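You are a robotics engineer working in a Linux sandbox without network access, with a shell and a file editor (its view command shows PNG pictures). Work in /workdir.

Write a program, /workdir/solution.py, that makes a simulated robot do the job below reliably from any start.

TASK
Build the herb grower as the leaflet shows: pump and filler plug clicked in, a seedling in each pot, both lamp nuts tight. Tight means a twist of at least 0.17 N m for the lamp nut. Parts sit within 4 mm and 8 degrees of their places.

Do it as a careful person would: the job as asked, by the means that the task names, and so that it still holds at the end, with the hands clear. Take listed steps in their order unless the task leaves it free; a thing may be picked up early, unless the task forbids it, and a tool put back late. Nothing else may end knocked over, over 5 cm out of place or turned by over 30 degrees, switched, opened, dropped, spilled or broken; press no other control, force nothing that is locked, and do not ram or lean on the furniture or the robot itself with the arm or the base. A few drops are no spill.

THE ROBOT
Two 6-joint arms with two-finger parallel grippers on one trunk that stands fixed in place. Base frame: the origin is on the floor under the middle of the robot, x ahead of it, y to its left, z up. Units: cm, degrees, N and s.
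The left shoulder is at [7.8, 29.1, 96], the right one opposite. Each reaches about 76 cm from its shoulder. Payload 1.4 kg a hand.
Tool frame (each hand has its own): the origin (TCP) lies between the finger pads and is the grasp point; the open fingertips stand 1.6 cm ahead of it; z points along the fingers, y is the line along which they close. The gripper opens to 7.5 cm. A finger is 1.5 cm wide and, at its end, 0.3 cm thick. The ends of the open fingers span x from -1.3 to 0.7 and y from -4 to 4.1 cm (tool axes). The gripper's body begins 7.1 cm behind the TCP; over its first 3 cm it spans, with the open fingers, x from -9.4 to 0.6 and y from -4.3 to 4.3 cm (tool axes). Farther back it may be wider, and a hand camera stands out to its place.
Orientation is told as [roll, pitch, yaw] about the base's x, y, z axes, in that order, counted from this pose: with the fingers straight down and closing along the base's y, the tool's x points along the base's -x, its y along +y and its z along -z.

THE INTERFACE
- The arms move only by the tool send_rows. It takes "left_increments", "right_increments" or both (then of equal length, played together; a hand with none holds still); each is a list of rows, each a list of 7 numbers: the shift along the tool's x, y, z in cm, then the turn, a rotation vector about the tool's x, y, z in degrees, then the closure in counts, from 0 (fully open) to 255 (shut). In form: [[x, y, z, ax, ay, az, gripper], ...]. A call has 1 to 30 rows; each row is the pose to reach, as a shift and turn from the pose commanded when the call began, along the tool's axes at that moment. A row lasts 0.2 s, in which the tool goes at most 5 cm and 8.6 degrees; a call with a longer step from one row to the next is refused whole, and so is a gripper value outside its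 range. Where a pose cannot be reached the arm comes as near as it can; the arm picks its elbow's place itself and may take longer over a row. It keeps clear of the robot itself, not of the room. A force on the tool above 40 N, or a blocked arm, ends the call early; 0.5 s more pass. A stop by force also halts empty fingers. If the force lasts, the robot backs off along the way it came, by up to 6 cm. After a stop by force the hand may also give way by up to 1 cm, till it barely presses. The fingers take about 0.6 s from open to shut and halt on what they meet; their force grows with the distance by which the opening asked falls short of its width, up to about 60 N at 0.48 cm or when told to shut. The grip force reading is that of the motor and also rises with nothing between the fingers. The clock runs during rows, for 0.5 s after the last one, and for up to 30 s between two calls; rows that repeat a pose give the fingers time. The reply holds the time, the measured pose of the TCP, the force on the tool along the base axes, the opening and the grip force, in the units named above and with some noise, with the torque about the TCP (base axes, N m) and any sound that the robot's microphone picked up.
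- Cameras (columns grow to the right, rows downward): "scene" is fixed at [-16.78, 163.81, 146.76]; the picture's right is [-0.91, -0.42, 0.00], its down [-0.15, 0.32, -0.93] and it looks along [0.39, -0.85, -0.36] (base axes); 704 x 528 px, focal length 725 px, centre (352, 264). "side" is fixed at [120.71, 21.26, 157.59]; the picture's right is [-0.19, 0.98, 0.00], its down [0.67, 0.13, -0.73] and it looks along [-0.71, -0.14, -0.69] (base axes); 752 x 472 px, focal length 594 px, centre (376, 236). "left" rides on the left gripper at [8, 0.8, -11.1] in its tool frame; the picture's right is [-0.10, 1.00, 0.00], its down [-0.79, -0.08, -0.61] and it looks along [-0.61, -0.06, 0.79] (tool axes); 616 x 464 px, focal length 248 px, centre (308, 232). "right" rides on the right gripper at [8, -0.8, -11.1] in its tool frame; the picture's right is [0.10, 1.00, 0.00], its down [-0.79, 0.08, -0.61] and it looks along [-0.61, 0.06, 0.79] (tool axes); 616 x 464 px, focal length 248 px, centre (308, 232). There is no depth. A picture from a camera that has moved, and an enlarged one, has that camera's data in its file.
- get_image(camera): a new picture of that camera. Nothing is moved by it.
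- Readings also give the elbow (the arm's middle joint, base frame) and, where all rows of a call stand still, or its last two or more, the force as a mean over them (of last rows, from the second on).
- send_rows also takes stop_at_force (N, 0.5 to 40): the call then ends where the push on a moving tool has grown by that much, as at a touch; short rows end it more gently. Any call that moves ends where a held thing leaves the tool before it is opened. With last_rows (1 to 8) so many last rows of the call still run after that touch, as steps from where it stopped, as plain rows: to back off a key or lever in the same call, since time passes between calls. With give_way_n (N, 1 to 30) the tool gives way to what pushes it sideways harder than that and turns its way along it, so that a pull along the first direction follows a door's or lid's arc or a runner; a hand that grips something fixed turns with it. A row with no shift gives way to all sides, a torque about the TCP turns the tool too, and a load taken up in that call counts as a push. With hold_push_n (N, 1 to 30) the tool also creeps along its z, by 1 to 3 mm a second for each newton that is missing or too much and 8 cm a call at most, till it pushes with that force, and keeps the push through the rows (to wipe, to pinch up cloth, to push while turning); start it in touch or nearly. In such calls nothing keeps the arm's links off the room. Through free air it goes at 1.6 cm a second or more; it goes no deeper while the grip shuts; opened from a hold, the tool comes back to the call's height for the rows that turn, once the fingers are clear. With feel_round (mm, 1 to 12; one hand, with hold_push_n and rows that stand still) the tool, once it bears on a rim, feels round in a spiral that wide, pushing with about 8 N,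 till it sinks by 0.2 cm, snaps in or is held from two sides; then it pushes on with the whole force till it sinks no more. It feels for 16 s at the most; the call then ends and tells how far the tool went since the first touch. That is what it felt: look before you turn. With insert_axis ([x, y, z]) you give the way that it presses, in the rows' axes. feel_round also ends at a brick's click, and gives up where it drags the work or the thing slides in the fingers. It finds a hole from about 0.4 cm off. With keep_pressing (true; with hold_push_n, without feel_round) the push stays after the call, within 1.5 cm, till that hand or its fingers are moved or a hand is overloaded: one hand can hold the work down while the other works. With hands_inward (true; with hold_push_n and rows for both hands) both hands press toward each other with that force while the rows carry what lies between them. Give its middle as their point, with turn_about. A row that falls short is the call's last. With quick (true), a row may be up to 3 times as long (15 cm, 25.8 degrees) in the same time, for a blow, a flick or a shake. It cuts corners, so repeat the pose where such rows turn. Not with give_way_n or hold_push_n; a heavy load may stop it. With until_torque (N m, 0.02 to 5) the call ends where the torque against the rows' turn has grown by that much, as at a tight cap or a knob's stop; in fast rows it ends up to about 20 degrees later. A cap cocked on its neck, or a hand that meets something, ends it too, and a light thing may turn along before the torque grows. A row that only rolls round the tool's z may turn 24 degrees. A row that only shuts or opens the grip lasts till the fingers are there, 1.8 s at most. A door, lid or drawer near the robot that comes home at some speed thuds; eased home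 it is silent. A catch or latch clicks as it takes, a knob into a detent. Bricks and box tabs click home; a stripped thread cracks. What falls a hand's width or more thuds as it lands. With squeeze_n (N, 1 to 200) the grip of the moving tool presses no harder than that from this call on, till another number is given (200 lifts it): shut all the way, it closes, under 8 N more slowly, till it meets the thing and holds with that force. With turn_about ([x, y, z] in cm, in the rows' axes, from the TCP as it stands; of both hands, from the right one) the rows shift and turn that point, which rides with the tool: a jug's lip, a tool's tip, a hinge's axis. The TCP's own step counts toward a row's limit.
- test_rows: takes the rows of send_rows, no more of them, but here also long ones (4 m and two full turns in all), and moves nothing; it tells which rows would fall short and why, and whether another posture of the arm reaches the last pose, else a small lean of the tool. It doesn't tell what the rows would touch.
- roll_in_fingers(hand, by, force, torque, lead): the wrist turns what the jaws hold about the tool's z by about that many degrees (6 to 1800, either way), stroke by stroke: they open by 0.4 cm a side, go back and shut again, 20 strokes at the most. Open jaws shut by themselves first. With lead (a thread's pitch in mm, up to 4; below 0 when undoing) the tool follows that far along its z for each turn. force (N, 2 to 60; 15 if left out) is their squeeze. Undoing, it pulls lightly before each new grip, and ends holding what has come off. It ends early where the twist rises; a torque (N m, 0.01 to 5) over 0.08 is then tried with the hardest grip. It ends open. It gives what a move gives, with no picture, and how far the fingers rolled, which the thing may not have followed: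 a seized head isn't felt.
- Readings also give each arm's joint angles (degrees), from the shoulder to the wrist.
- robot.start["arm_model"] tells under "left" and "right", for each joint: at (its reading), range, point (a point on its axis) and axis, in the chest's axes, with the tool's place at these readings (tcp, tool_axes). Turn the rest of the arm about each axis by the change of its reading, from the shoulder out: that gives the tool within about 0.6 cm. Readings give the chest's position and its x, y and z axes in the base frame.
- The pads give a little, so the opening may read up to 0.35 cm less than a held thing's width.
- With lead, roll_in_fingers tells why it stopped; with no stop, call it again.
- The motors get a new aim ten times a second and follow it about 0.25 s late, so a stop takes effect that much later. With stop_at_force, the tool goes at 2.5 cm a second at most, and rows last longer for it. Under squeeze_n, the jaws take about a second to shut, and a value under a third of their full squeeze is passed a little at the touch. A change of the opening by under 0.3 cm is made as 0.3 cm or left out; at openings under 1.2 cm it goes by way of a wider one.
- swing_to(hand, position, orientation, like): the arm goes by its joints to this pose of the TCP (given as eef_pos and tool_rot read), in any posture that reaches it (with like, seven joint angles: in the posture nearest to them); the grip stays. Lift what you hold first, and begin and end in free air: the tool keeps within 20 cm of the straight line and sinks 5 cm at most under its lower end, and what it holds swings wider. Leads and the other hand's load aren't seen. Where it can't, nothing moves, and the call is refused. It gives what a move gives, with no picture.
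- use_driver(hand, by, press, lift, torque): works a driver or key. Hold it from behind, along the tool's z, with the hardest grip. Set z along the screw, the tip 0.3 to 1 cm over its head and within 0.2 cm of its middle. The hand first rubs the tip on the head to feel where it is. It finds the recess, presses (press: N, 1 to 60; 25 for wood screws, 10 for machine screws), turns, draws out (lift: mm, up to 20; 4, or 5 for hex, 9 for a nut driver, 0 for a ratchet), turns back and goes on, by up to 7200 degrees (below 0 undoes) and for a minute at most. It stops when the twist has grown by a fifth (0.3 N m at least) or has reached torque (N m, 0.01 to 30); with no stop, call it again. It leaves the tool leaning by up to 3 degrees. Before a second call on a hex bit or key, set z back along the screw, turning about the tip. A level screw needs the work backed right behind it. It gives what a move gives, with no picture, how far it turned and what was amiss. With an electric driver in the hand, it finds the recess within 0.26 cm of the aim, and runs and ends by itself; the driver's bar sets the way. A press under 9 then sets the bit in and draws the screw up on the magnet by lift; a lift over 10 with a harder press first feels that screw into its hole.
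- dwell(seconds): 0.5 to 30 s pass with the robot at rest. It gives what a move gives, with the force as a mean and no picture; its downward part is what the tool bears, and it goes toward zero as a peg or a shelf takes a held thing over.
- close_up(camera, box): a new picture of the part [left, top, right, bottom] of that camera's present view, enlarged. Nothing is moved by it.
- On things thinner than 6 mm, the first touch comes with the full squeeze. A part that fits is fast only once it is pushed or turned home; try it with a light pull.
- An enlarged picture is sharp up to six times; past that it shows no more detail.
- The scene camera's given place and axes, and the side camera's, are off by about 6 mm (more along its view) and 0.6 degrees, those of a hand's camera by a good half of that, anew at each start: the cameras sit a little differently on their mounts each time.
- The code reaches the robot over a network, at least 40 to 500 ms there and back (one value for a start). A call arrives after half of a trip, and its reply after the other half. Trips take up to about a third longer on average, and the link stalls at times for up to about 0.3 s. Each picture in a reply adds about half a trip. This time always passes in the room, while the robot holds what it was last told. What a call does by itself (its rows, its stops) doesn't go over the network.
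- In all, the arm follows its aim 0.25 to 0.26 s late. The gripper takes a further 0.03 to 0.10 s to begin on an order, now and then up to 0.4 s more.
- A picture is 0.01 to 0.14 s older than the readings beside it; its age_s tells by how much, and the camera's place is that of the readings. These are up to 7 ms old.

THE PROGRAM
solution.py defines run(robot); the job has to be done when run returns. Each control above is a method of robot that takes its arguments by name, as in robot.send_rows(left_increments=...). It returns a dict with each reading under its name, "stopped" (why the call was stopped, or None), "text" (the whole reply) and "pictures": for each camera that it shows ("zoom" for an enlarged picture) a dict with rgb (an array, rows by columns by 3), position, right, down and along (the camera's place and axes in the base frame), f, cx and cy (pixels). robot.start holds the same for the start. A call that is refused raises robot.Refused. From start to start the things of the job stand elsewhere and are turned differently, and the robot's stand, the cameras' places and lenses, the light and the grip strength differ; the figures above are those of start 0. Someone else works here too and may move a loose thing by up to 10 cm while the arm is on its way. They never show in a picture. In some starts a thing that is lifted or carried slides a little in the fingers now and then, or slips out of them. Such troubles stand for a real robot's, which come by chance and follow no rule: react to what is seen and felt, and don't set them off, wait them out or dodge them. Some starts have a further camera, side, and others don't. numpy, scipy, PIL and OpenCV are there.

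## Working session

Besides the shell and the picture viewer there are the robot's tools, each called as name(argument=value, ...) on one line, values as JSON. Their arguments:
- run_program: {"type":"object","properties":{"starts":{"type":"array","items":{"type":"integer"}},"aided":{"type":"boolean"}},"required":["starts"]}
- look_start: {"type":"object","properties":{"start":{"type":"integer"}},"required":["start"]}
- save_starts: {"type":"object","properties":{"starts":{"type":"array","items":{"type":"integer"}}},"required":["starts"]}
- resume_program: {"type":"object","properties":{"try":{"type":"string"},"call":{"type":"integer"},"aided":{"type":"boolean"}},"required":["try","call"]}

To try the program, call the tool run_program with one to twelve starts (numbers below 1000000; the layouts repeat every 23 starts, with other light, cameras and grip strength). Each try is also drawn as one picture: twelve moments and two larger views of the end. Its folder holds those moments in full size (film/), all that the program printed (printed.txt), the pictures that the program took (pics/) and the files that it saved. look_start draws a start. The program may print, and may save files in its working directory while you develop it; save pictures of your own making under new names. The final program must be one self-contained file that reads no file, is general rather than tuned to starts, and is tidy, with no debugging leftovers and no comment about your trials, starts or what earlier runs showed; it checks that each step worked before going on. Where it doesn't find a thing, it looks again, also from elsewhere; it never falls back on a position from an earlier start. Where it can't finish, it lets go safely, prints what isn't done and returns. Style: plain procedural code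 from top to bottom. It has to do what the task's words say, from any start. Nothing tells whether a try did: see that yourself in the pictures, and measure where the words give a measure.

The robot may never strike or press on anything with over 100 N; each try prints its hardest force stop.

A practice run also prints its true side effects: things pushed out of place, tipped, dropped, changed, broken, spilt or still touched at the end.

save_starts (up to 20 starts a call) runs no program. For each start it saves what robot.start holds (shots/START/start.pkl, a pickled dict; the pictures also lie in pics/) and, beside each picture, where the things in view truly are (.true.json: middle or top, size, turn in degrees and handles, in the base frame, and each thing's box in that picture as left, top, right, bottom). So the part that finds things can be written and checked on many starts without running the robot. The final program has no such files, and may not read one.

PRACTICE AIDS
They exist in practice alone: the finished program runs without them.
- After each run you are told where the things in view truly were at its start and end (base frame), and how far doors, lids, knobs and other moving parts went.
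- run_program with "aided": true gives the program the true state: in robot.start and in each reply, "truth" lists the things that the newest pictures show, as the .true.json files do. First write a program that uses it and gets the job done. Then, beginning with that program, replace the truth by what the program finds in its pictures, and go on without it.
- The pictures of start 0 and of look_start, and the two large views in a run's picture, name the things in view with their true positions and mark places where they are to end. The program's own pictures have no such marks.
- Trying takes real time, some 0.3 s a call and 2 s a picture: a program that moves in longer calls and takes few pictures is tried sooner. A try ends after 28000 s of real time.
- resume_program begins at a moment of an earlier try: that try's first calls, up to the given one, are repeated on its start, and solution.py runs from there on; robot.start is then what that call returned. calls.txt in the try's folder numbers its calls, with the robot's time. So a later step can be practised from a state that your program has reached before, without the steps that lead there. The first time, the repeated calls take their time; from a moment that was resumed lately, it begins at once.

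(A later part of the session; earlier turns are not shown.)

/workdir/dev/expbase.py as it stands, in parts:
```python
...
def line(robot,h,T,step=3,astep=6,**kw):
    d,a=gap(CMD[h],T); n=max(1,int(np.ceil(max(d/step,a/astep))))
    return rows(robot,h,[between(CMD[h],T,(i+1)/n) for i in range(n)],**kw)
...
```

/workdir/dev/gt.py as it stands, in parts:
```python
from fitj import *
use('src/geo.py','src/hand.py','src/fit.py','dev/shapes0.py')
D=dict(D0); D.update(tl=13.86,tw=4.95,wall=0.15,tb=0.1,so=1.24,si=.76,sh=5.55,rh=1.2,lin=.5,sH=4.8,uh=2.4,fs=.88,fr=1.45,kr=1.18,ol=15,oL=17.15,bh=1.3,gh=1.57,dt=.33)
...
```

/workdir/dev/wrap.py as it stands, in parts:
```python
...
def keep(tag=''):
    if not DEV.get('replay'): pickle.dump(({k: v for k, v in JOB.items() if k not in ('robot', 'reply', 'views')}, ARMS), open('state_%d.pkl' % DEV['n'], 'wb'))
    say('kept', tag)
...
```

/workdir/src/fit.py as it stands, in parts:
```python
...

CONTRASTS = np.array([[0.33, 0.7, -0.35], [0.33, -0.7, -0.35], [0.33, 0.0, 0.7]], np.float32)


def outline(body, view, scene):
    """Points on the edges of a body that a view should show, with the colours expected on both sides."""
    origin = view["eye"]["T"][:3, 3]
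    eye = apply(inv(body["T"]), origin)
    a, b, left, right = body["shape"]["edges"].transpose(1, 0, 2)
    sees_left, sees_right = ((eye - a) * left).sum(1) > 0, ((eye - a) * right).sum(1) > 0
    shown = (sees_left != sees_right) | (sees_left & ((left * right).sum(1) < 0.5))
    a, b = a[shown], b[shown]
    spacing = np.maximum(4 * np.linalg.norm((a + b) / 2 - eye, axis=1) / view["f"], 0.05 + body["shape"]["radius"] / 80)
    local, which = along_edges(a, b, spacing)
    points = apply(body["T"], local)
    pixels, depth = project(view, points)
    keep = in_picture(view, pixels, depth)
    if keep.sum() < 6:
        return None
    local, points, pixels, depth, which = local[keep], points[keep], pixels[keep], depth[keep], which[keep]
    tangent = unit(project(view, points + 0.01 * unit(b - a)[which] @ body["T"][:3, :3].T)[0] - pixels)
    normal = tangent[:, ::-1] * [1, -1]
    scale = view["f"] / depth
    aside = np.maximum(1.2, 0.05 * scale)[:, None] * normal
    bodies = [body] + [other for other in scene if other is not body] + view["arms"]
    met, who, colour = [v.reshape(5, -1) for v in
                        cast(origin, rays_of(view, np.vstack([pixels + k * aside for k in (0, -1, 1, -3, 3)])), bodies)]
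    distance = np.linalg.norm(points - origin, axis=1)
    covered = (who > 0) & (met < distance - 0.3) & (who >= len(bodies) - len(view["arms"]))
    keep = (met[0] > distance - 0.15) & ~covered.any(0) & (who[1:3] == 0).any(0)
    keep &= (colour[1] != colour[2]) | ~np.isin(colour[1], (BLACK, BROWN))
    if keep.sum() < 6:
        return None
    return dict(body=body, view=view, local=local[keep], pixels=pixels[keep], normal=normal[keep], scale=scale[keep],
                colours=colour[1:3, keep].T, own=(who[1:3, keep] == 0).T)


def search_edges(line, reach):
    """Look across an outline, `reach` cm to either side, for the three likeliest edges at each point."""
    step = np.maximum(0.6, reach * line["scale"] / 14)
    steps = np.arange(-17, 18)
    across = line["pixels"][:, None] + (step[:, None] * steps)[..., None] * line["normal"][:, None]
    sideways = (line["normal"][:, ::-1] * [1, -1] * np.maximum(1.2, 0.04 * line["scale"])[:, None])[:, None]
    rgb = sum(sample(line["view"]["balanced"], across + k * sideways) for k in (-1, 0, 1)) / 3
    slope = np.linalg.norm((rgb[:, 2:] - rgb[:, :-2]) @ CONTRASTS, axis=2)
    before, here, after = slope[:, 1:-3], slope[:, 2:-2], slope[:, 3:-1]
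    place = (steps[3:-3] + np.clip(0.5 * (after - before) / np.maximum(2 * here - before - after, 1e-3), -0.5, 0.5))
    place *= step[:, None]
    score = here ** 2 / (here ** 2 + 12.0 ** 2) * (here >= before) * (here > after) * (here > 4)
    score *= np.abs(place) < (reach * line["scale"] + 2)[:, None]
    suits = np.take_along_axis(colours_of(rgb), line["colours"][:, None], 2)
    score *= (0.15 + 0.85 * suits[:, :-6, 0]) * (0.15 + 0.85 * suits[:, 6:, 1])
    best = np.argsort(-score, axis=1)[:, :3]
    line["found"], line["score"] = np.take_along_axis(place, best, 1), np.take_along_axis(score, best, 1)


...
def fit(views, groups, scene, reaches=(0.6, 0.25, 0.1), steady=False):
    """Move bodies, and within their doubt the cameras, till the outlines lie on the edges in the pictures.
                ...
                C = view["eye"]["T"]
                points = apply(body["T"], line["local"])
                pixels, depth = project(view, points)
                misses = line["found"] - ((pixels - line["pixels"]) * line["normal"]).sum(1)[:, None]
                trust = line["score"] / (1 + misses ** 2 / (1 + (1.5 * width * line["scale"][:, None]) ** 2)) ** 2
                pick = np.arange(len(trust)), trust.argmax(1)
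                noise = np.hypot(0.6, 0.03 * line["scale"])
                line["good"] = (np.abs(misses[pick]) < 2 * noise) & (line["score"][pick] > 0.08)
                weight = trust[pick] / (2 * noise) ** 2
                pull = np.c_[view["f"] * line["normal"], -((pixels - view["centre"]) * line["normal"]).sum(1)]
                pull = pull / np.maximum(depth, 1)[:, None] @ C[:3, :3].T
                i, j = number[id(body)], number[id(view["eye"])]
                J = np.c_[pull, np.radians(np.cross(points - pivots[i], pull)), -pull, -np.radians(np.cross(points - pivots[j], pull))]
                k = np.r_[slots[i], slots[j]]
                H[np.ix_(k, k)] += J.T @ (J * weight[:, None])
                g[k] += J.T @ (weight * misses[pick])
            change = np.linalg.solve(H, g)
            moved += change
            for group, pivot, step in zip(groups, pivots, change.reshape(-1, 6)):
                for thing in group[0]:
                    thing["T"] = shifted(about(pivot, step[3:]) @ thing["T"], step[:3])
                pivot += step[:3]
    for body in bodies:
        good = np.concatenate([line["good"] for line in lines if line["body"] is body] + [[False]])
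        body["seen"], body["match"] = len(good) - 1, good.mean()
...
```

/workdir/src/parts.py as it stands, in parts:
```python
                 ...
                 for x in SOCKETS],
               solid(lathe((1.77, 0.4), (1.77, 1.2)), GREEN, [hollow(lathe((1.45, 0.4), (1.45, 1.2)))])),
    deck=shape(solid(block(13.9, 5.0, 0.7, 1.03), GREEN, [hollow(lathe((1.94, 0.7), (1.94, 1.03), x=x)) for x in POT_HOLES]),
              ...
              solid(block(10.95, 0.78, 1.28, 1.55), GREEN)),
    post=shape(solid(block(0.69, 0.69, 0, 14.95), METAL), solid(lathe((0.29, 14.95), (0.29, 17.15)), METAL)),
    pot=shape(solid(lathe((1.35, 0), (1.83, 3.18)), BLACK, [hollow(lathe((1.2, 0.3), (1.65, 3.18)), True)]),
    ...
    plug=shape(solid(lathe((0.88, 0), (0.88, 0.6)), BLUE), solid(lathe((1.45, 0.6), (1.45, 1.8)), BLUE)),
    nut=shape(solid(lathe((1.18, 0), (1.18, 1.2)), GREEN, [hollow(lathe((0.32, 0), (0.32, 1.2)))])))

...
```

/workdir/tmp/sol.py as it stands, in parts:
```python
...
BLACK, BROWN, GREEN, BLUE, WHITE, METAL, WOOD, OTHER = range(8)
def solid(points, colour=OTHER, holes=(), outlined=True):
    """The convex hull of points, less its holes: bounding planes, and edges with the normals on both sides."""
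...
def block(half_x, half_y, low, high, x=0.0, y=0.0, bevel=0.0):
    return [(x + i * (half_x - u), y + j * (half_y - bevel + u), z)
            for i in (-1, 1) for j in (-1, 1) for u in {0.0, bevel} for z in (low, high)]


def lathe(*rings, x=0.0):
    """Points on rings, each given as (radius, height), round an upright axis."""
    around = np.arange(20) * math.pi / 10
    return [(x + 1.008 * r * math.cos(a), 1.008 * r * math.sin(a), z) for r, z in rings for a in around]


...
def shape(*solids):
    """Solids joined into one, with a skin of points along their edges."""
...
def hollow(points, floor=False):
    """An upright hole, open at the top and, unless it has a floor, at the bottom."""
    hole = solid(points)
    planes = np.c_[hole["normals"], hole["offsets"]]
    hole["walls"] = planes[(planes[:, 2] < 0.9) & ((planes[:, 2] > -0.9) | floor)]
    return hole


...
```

```bash
cd /workdir && cp -r src tmp/src_bak1 && python - <<'E'
def sub(f,*pairs):
    s=open(f).read()
    for a,b in pairs:
        assert a in s,(f,a)
        s=s.replace(a,b)
    open(f,'w').write(s)
sub('src/parts.py',
 ('solid(lathe((1.77, 0.4), (1.77, 1.2)), GREEN, [hollow(lathe((1.45, 0.4), (1.45, 1.2)))])','solid(lathe((1.77, 0.4), (1.77, 1.33)), GREEN, [hollow(lathe((1.45, 0.4), (1.45, 1.33)))])'),
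 ('post=shape(solid(block(0.69, 0.69, 0, 14.95), METAL), solid(lathe((0.29, 14.95), (0.29, 17.15)), METAL))',
  'post=shape(solid(block(0.69, 0.69, 0, 14.95, bevel=0.06), METAL), solid(lathe((0.29, 14.95), (0.29, 17.0), (0.17, 17.15)), METAL))'),
 ('solid(lathe((1.18, 0), (1.18, 1.2)), GREEN','solid(lathe((1.19, 0), (1.24, 0.15), (1.24, 1.05), (1.19, 1.2)), GREEN'))
sub('src/fit.py',
 ('''    if keep.sum() < 6:
        return None
    return dict(''','''    colour[1:3][(who[1:3] == who[3:]) & (np.abs(met[1:3] - met[3:]) * scale > 7 * np.linalg.norm(aside, axis=1))] = OTHER
    if keep.sum() < 6:
        return None
    return dict('''),
 ('own=(who[1:3, keep] == 0).T)','outward=(who[1, keep] == 0) * 1.0 - (who[2, keep] == 0))'),
 ('''with the colours expected on both sides."""''','''with the colours expected on both sides.

    A face that is seen nearly edge on mirrors the room, so no colour is expected of it."""'''),
 ('''    score *= (0.15 + 0.85 * suits[:, :-6, 0])''','''    unknown = line["colours"] == OTHER
    suits -= 0.7 * suits[..., ::-1] * (unknown > unknown[:, ::-1])[:, None]
    score *= (0.15 + 0.85 * suits[:, :-6, 0])'''),
 ('''weight = trust[pick] / (2 * noise) ** 2''','''weight = trust[pick] / noise ** 2 / (3 + len(noise) / (10 * body["shape"]["radius"]))'''),
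 ('''                k = np.r_[slots[i], slots[j]]
                H[np.ix_(k, k)] += J.T @ (J * weight[:, None])
                g[k] += J.T @ (weight * misses[pick])
''','''                k, swell = np.r_[slots[i], slots[j]], SWELL * line["outward"] * line["scale"]
                weighed = (J - np.outer(swell, swell * weight @ J) / (1 + swell * weight @ swell)) * weight[:, None]
                H[np.ix_(k, k)] += weighed.T @ J
                g[k] += weighed.T @ misses[pick]
'''),
 ('''np.float32)


def outline''','''np.float32)
SWELL = 0.04  # how much fatter or thinner than its shape a thing may look


def outline'''))
E
cat > dev/sub.py <<'E'
def sub(f,*pairs):
    s=open(f).read()
    for a,b in pairs:
        assert s.count(a)==1,(f,s.count(a),a)
        s=s.replace(a,b)
    open(f,'w').write(s)
E
cat dev/t16.py; ls tmp/*.pkl
```

```text
# offline: re-run detection on a logged run, save scene
from lib import *
useall()
def views_of(run):
    R=Replay(run); begin(R); V=[]
    while R.i<len(R.log) and len(V)<44:
        n,k,r=R.log[R.i]
        if n=='send_rows':
            old={h:ARMS[h]['q'] for h in HANDS}
            for h in HANDS: ARMS[h]['way']=np.clip(ARMS[h]['way']+(joints_read(h,r)-old[h])/0.4,-1,1)
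            ask('send_rows',**k)
        else: V.append(take(k['camera']))
    return R,[v for v in V if v['camera'] in HANDS]
if __name__=='__main__':
  for run in sys.argv[1:]:
    R,V=views_of('runs/'+run); find_ground(V); t=time.time(); find_parts(V); print('start',run,round(time.time()-t),missing(COUNTS)); compare(JOB['scene'],R.start['truth'])
tmp/P8.pkl
tmp/cal0.pkl
tmp/cal12.pkl
tmp/cal14.pkl
tmp/cal16.pkl
tmp/cal17.pkl
tmp/cal19.pkl
tmp/cal20.pkl
tmp/cal21.pkl
tmp/cal3.pkl
tmp/cal4.pkl
tmp/cal5.pkl
tmp/cal8.pkl
tmp/fit8.pkl
tmp/free0.pkl
tmp/free3.pkl
tmp/ref0.pkl
tmp/ref3.pkl
tmp/scene0.pkl
tmp/scene12.pkl
tmp/scene14.pkl
tmp/scene16.pkl
tmp/scene17.pkl
tmp/scene19.pkl
tmp/scene20.pkl
tmp/scene21.pkl
tmp/scene3.pkl
tmp/scene4.pkl
tmp/scene5.pkl
tmp/scene8.pkl
tmp/stands.pkl
tmp/str16.pkl
tmp/str17.pkl
tmp/str3.pkl
tmp/str4.pkl
```

```bash
cd /workdir && ls && wc -l src/*.py dev/*.py | tail -50 && cat dev/build.sh
```

```text
__pycache__
dev
pics
runs
shots
solution.py
src
start0
tmp
    28 dev/e4.py
    22 dev/e5.py
    57 dev/expbase.py
    23 dev/fitj.py
     6 dev/fm.py
    13 dev/free.py
    35 dev/gt.py
    93 dev/lib.py
    14 dev/mont.py
    43 dev/pba.py
    43 dev/pba2.py
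    54 dev/pba3.py
     6 dev/pm.py
     5 dev/s1.py
    12 dev/s2.py
     8 dev/s3.py
    81 dev/sfm.py
    27 dev/shapes0.py
     6 dev/sub.py
    12 dev/survey.py
     5 dev/t1.py
    21 dev/t10.py
    24 dev/t11.py
    14 dev/t12.py
    29 dev/t13.py
    12 dev/t14.py
    16 dev/t15.py
    16 dev/t16.py
    35 dev/t17.py
    15 dev/t18.py
    24 dev/t19.py
     8 dev/t2.py
    16 dev/t20.py
    17 dev/t21.py
    10 dev/t22.py
    12 dev/t3.py
    28 dev/t4.py
    13 dev/t5.py
    18 dev/t6.py
    11 dev/t7.py
     7 dev/t8.py
    13 dev/t9.py
    26 dev/tcal.py
    13 dev/track.py
    14 dev/truths.py
    31 dev/tsweep.py
    57 dev/wrap.py
    80 dev/x1.py
    12 dev/x2.py
  3028 total
#!/bin/bash
# usage: build.sh [dev file replacing job's run]
cd /workdir; : > tmp/sol.py
for f in kin geo hand parts arms see fit calib survey ground find plan skills job; do [ -f src/$f.py ] && cat src/$f.py >> tmp/sol.py; done
if [ "$1" = final ]; then grep -v '# DEV$' tmp/sol.py > solution.py; else cat tmp/sol.py "$@" dev/wrap.py > solution.py; fi
python -m py_compile solution.py; wc -l solution.py
```

```bash
cd /workdir && cat src/kin.py src/geo.py src/hand.py src/parts.py
```

```text
import itertools
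import math
import cv2
import numpy as np
from scipy import ndimage, sparse
from scipy.linalg import block_diag
from scipy.sparse.csgraph import connected_components
from scipy.spatial import ConvexHull, KDTree
from scipy.spatial.transform import Rotation

# ---------------------------------------------------------------- poses

UP = np.array([0.0, 0.0, 1.0])


def unit(v):
    v = np.asarray(v, float)
    return v / (np.linalg.norm(v, axis=-1, keepdims=True) + 1e-12)


def turn(vector):
    """Rotation matrix of a rotation vector in degrees."""
    return cv2.Rodrigues(np.radians(np.asarray(vector, float)))[0]


def turn_of(R):
    """Rotation vector, in degrees, of a rotation matrix."""
    return Rotation.from_matrix(R[:3, :3]).as_rotvec(degrees=True)


def pose(p=(0, 0, 0), R=None):
    T = np.eye(4)
    T[:3, 3] = p
    if R is not None:
        T[:3, :3] = R
    return T


def inv(T):
    return pose(-T[:3, :3].T @ T[:3, 3], T[:3, :3].T)


def apply(T, points):
    return np.asarray(points, float) @ T[:3, :3].T + T[:3, 3]


def shifted(T, by):
    return pose(T[:3, 3] + np.asarray(by, float), T[:3, :3])


def about(point, vector):
    """The motion that turns by a rotation vector about a point."""
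    R = turn(vector)
    return pose(point - R @ point, R)


def between(A, B, s):
    return pose(A[:3, 3] * (1 - s) + B[:3, 3] * s, A[:3, :3] @ turn(s * turn_of(A[:3, :3].T @ B[:3, :3])))


def gap(A, B):
    """Distance and angle from one pose to another."""
    cosine = (np.sum(A[:3, :3] * B[:3, :3]) - 1) / 2
    return float(np.linalg.norm(A[:3, 3] - B[:3, 3])), math.degrees(math.acos(max(-1.0, min(1.0, cosine))))


def angle(a, b):
    return math.degrees(math.acos(max(-1.0, min(1.0, float(unit(a) @ unit(b))))))


# ---------------------------------------------------------------- the arms

HANDS = ("left", "right")
SIDE = {"left": 1.0, "right": -1.0}
ARM_BASE = {"left": np.array([6.0, 30.0, 96.0]), "right": np.array([6.0, -30.0, 96.0])}
SHOULDER_OUT, UPPER_ARM, FOREARM, ELBOW_ZERO, WRIST, HAND, CRANK = 2.0, 26.4, 25.224, 13.76, 7.4, 16.63, 4.4
JOINT_LOW = np.array([-140.0, -88.0, 18.0, -88.0, -88.0, -118.0])
JOINT_HIGH = np.array([140.0, 118.0, 175.0, 88.0, 88.0, 118.0])
FINGERS_DOWN = np.diag([-1.0, 1.0, -1.0])


def tool_turn(heading, tilt=0.0, lean=0.0):
    """Fingers down, then leant about the heading, tilted toward it, with the camera on the side away from it."""
    return turn([0, 0, heading]) @ turn([lean, 0, 0]) @ turn([0, -tilt, 0]) @ FINGERS_DOWN


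def joints_read(hand, reply):
    q = reply[hand + "_joint angles"]
    s = SIDE[hand]
    return np.array([-s * q[0], q[1], q[3], q[4], s * (q[5] - 90), s * q[6]])


def pose_read(hand, reply):
    R = Rotation.from_euler("xyz", reply[hand + "_tool_rot"], degrees=True).as_matrix() @ FINGERS_DOWN
    return pose(reply[hand + "_eef_pos"], R)


def chain(hand, q):
    """The tool's pose, and a point on each joint's axis with that axis."""
    a = np.radians(q)
    out = np.array([math.cos(a[0]), math.sin(a[0]), 0.0])
    across = np.array([-out[1], out[0], 0.0])
    slopes = (a[1], a[1] + a[2] - math.radians(ELBOW_ZERO), a[1] + a[2] + a[3])
    upper, fore, link = [out * math.sin(s) + UP * math.cos(s) for s in slopes]
    shoulder = ARM_BASE[hand] + SHOULDER_OUT * out
    elbow = shoulder + UPPER_ARM * upper
    wrist = elbow + FOREARM * fore
    knuckle = wrist + WRIST * link
    ahead = -out * math.cos(slopes[2]) + UP * math.sin(slopes[2])
    z = link * math.cos(a[4]) + across * math.sin(a[4])
    side = across * math.cos(a[4]) - link * math.sin(a[4])
    x = -ahead * math.cos(a[5]) - side * math.sin(a[5])
    y = side * math.cos(a[5]) - ahead * math.sin(a[5])
    T = pose(knuckle + HAND * z + CRANK * x, np.array([x, y, z]).T)
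    return T, np.array([ARM_BASE[hand], shoulder, elbow, wrist, knuckle, knuckle]), np.array([UP, across, across, across, ahead, -z])


def joints_for(hand, T):
    """Joint angles that give a tool pose, or each of many. They are not numbers where it is out of reach."""
    x, z = T[..., :3, 0].T, T[..., :3, 2].T
    k = (T[..., :3, 3] - ARM_BASE[hand]).T - HAND * z - CRANK * x
    azimuth = np.arctan2(k[1], k[0])
    c, s = np.cos(azimuth), np.sin(azimuth)
    slope = np.arctan2(z[0] * c + z[1] * s, z[2]) % (2 * math.pi)
    swing = np.arcsin((z[1] * c - z[0] * s) * 0.999999)
    r, h = np.hypot(k[0], k[1]) - SHOULDER_OUT - WRIST * np.sin(slope), k[2] - WRIST * np.cos(slope)
    cosine = (r * r + h * h - UPPER_ARM ** 2 - FOREARM ** 2) / (2 * UPPER_ARM * FOREARM)
    bend = np.arccos(np.where(np.abs(cosine) < 1, cosine, np.nan))
    lift = np.arctan2(r, h) - np.arctan2(FOREARM * np.sin(bend), UPPER_ARM + FOREARM * np.cos(bend))
    x_out, x_across = x[0] * c + x[1] * s, x[1] * c - x[0] * s
    x_ahead = -x_out * np.cos(slope) + x[2] * np.sin(slope)
    x_side = x_across * np.cos(swing) - (x_out * np.sin(slope) + x[2] * np.cos(slope)) * np.sin(swing)
    elbow = bend + math.radians(ELBOW_ZERO)
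    return np.degrees([azimuth, lift, elbow, slope - lift - elbow, swing, np.arctan2(-x_side, -x_ahead)]).T


def leeway(q):
    """How far each joint is from the nearer end of its range."""
    return np.nan_to_num(np.minimum(q - JOINT_LOW, JOINT_HIGH - q), nan=-99)


# ---------------------------------------------------------------- shapes made of convex solids

BLACK, BROWN, GREEN, BLUE, WHITE, METAL, WOOD, OTHER = range(8)


def solid(points, colour=OTHER, holes=(), outlined=True):
    """The convex hull of points, less its holes: bounding planes, and edges with the normals on both sides."""
    points = np.asarray(points, float)
    hull = ConvexHull(points)
    edges = []
    for i, others in enumerate(hull.neighbors):
        for corner, j in enumerate(others):
            if i < j and hull.equations[i, :3] @ hull.equations[j, :3] < 0.99999:
                a, b = points[np.delete(hull.simplices[i], corner)]
                edges.append([a, b, hull.equations[i, :3], hull.equations[j, :3]])
    planes = np.unique(np.round(hull.equations, 6) + 0.0, axis=0)
    frame = np.array(edges)
    for hole in holes:
        for a, b, _, _ in hole["edges"]:
            depth = planes[:, :3] @ ((a + b) / 2) + planes[:, 3]
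            if depth.max() > -1e-3:
                edges.append([a, b, planes[depth.argmax(), :3], np.zeros(3)])
    middle = (points.min(0) + points.max(0)) / 2
    return dict(points=points, normals=planes[:, :3], offsets=planes[:, 3], frame=frame, colour=colour, holes=holes,
                edges=np.array(edges)[:len(edges) * outlined], middle=middle,
                radius=np.linalg.norm(points - middle, axis=1).max())


def block(half_x, half_y, low, high, x=0.0, y=0.0, bevel=0.0):
    return [(x + i * (half_x - u), y + j * (half_y - bevel + u), z)
            for i in (-1, 1) for j in (-1, 1) for u in {0.0, bevel} for z in (low, high)]


def lathe(*rings, x=0.0):
    """Points on rings, each given as (radius, height), round an upright axis."""
    around = np.arange(20) * math.pi / 10
    return [(x + 1.008 * r * math.cos(a), 1.008 * r * math.sin(a), z) for r, z in rings for a in around]


def along_edges(a, b, spacing):
    """Evenly spread points on the segments from a to b, and the segment that each lies on."""
    ends = np.cumsum(np.linalg.norm(b - a, axis=1) / spacing)
    starts = np.r_[0, ends[:-1]]
    marks = np.arange(0.5, ends[-1])
    which = np.searchsorted(ends, marks)
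    share = (marks - starts[which]) / (ends - starts)[which]
    return a[which] + (b - a)[which] * share[:, None], which


def shape(*solids):
    """Solids joined into one, with a skin of points along their edges."""
    points, frame, edges = [np.vstack([s[name] for s in solids]) for name in ("points", "frame", "edges")]
    middle = (points.min(0) + points.max(0)) / 2
    radius = np.linalg.norm(points - middle, axis=1).max()
    spacing = 0.35 + radius / 20
    skin = np.vstack([points, along_edges(frame[:, 0], frame[:, 1], spacing)[0]])
    skin = skin[np.unique(np.round(1.5 * skin / spacing), axis=0, return_index=True)[1]]
    return dict(solids=solids, points=points, edges=edges, skin=skin, middle=middle, radius=radius)


def middle_of(body):
    return apply(body["T"], body["shape"]["middle"])


def ray_span(part, origin, rays, grow=0.0):
    """Where rays enter and leave a convex solid."""
    slope = rays @ part["normals"].T
    slope[slope == 0] = 1e-9
    t = (grow - part["normals"] @ origin - part["offsets"]) / slope
    return np.where(slope < 0, t, -np.inf).max(1), np.where(slope > 0, t, np.inf).min(1)


def rays_near(part, origin, rays):
    to = part["middle"] - origin
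    room = to @ to - part["radius"] ** 2
    return np.arange(len(rays)) if room < 0 else np.flatnonzero(rays @ to > math.sqrt(room))


def cast(origin, rays, bodies):
    """For unit rays from one point: the distance to the first body met, that body's index and its colour there."""
    depth, who, colour = np.full(len(rays), 1e4), np.full(len(rays), -1), np.full(len(rays), OTHER)
    for index, body in enumerate(bodies):
        R = body["T"][:3, :3]
        eye, local = (origin - body["T"][:3, 3]) @ R, rays @ R
        near = rays_near(body["shape"], eye, local)
        for part in body["shape"]["solids"] if len(near) else ():
            k = near[rays_near(part, eye, local[near])]
            if not len(k):
                continue
            enter, leave = ray_span(part, eye, local[k])
            for hole in part["holes"]:
                first, last = ray_span(hole, eye, local[k], 0.002)
                enter = np.where((first <= enter) & (enter < last), last, enter)
            hit = (enter < leave) & (enter > 0) & (enter < depth[k])
            depth[k[hit]], who[k[hit]], colour[k[hit]] = enter[hit], index, part["colour"]
    return depth, who, colour


def clearances(points, bodies, most=3.0):
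    """Each point's distance to the nearest body, negative inside one, told up to `most`."""
    room = np.full(len(points), float(most))
    middle = (points.min(0) + points.max(0)) / 2
    spread = np.linalg.norm(points.max(0) - middle)
    for body in bodies:
        if math.dist(middle_of(body), middle) > spread + body["shape"]["radius"] + most:
            continue
        local = (points - body["T"][:3, 3]) @ body["T"][:3, :3]
        for part in body["shape"]["solids"]:
            k = np.flatnonzero(((local - part["middle"]) ** 2).sum(1) < (part["radius"] + most) ** 2)
            if len(k):
                outside = (local[k] @ part["normals"].T + part["offsets"]).max(1)
                for hole in part["holes"]:
                    outside = np.maximum(outside, -(local[k] @ hole["walls"][:, :3].T + hole["walls"][:, 3]).max(1))
                room[k] = np.minimum(room[k], outside)
    return room


def hollow(points, floor=False):
    """An upright hole, open at the top and, unless it has a floor, at the bottom."""
    hole = solid(points)
    planes = np.c_[hole["normals"], hole["offsets"]]
    hole["walls"] = planes[(planes[:, 2] < 0.9) & ((planes[:, 2] > -0.9) | floor)]
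    return hole


# ---------------------------------------------------------------- the shape of an arm

def finger(side):
    """One finger, from cross-sections given as (z, x from, x to, thickness); its pad lies in y = 0."""
    def through(*sections):
        return solid([(x, side * y, z) for z, x0, x1, thick in sections for x in (x0, x1) for y in (0, thick)], BLACK)
    return shape(through((1.55, -0.7, 0.4, 0.25), (0.8, -1.25, 0.7, 0.35), (-1.3, -2.65, 0.75, 0.65)),
                 through((-1.3, -2.65, 0.75, 0.65), (-5.1, -5.8, 0.9, 2.2)),
                 through((-4.0, -5.0, 0.8, 1.7), (-5.2, -9.9, 0.9, 2.2), (-7.0, -9.9, 0.9, 2.2)))


def palm(side):
    lens = pose([8.0, 0.76 * side, -11.1], turn([0, 0, 5.6 * side]) @ turn([0, -37.7, 0]))
    return shape(solid(block(5.15, 4.3, -8.3, -6.3, x=-4.3), BLACK),
                 solid(block(1.2, 1.6, -10.5, -8.3, x=-8.3), BLACK),
                 solid(block(3.0, 3.0, -19.8, -8.3, x=-4.4, bevel=1.75), BLACK),
                 solid(block(4.7, 0.6, -12.6, -11.5, x=3.3, y=0.5 * side), BLACK),
                 solid(apply(lens, block(1.2, 1.2, -2.7, -0.2)), BLACK))


FINGERS = {side: finger(side) for side in (-1, 1)}
PALMS = {hand: palm(SIDE[hand]) for hand in HANDS}
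PALM_CORNERS = [(x, y, -6.3) for x in (-9.45, 0.85) for y in (-4.3, 4.3)] + [(9.1, 0, -10.6), (10.6, 0, -12.5)]
WRIST_SHAPE = shape(solid(block(3.3, 3.6, -3.3, 4.4), BLACK), solid(block(3.5, 3.0, 3.0, 10.5, x=-6.8), BLACK))
FOREARM_SHAPE = shape(solid(block(3.5, 3.3, -4.0, 2.0, x=-2.5) + block(3.0, 3.3, 23.0, 25.0), WHITE))
UPPER_ARM_SHAPE = shape(solid(block(3.8, 4.2, -4.0, 30.0), WHITE))
TRUNK = shape(solid(block(12, 42, 78, 86, x=4), BLACK), solid(block(8, 8, 0, 78, x=2), BLACK))


def hand_bodies(hand, T, width):
    return [dict(kind="hand", shape=PALMS[hand], T=T)] + \
           [dict(kind="hand", shape=FINGERS[side], T=T @ pose([0, side * width / 2, 0])) for side in (-1, 1)]


def arm_bodies(hand, q, width):
    T, places, axes = chain(hand, q)
    bodies = hand_bodies(hand, T, width)
    for i, link in enumerate((UPPER_ARM_SHAPE, FOREARM_SHAPE, WRIST_SHAPE)):
        z = unit(places[i + 2] - places[i + 1])
        x = np.array([axes[1, 1] * z[2], -axes[1, 0] * z[2], axes[1, 0] * z[1] - axes[1, 1] * z[0]])
        bodies.append(dict(kind="arm", shape=link, T=pose(places[i + 1], np.array([x, axes[1], z]).T)))
    return bodies


# ---------------------------------------------------------------- the kit

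SOCKETS = (-15.2, 15.2)
POT_HOLES = (-10.6, -5.2, 5.2, 10.6)

SHAPES = dict(
    tank=shape(solid(block(13.87, 4.96, 0, 6.0, bevel=0.25), WHITE, [hollow(block(13.62, 4.72, 0.4, 6.0), True)]),
               *[solid(block(1.24, 1.24, 0, 5.55, x=x), WHITE, [hollow(block(0.76, 0.76, 2.4, 5.55, x=x), True)])
                 for x in SOCKETS],
               solid(lathe((1.77, 0.4), (1.77, 1.33)), GREEN, [hollow(lathe((1.45, 0.4), (1.45, 1.33)))])),
    deck=shape(solid(block(13.9, 5.0, 0.7, 1.03), GREEN, [hollow(lathe((1.94, 0.7), (1.94, 1.03), x=x)) for x in POT_HOLES]),
               solid(block(13.4, 4.5, 0, 0.7), GREEN, [hollow(block(13.2, 4.3, 0, 0.7))]),
               solid(lathe((1.49, 1.03), (1.49, 3.07)), GREEN, [hollow(lathe((1.0, 1.03), (1.0, 3.07)))])),
    bar=shape(solid(block(16.8, 1.9, 0, 1.28), WHITE, [hollow(lathe((0.41, 0), (0.41, 1.28), x=x)) for x in SOCKETS]),
              solid(block(10.95, 0.78, 1.28, 1.55), GREEN)),
    post=shape(solid(block(0.69, 0.69, 0, 14.95, bevel=0.06), METAL), solid(lathe((0.29, 14.95), (0.29, 17.0), (0.17, 17.15)), METAL)),
    pot=shape(solid(lathe((1.35, 0), (1.83, 3.18)), BLACK, [hollow(lathe((1.2, 0.3), (1.65, 3.18)), True)]),
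              solid(lathe((2.29, 3.18), (2.29, 4.28)), BLACK, [hollow(lathe((1.7, 3.18), (1.7, 4.28)))])),
    pump=shape(solid(lathe((1.39, 0), (1.39, 2.4)), BLACK), solid(lathe((1.22, 2.4), (1.22, 3.95)), BLACK),
               solid(lathe((0.38, 3.95), (0.38, 4.47)), BLUE)),
    seedling=shape(solid(lathe((0.95, 0), (1.47, 2.8), (1.49, 4.8)), BROWN), solid(block(0.1, 0.1, 4.8, 6.7), GREEN, (), False)),
    plug=shape(solid(lathe((0.88, 0), (0.88, 0.6)), BLUE), solid(lathe((1.45, 0.6), (1.45, 1.8)), BLUE)),
    nut=shape(solid(lathe((1.19, 0), (1.24, 0.15), (1.24, 1.05), (1.19, 1.2)), GREEN, [hollow(lathe((0.32, 0), (0.32, 1.2)))])))

COUNTS = dict(tank=1, deck=1, bar=1, post=2, pot=4, pump=1, seedling=4, plug=1, nut=2)

# The tilts at which each part can rest, and the height over the table at which it is looked for.
RESTS = dict(tank=(0,), deck=(0,), bar=(0,), post=(90,), pot=(0, 75, 180), pump=(0, 92), seedling=(0, 80),
             plug=(0, 45, 90, 180), nut=(0, 90))
HEIGHTS = dict(tank=6.3, deck=1.9, bar=2.0, post=2.4, pot=2.8, pump=1.9, seedling=2.0, plug=1.6, nut=1.2)
```

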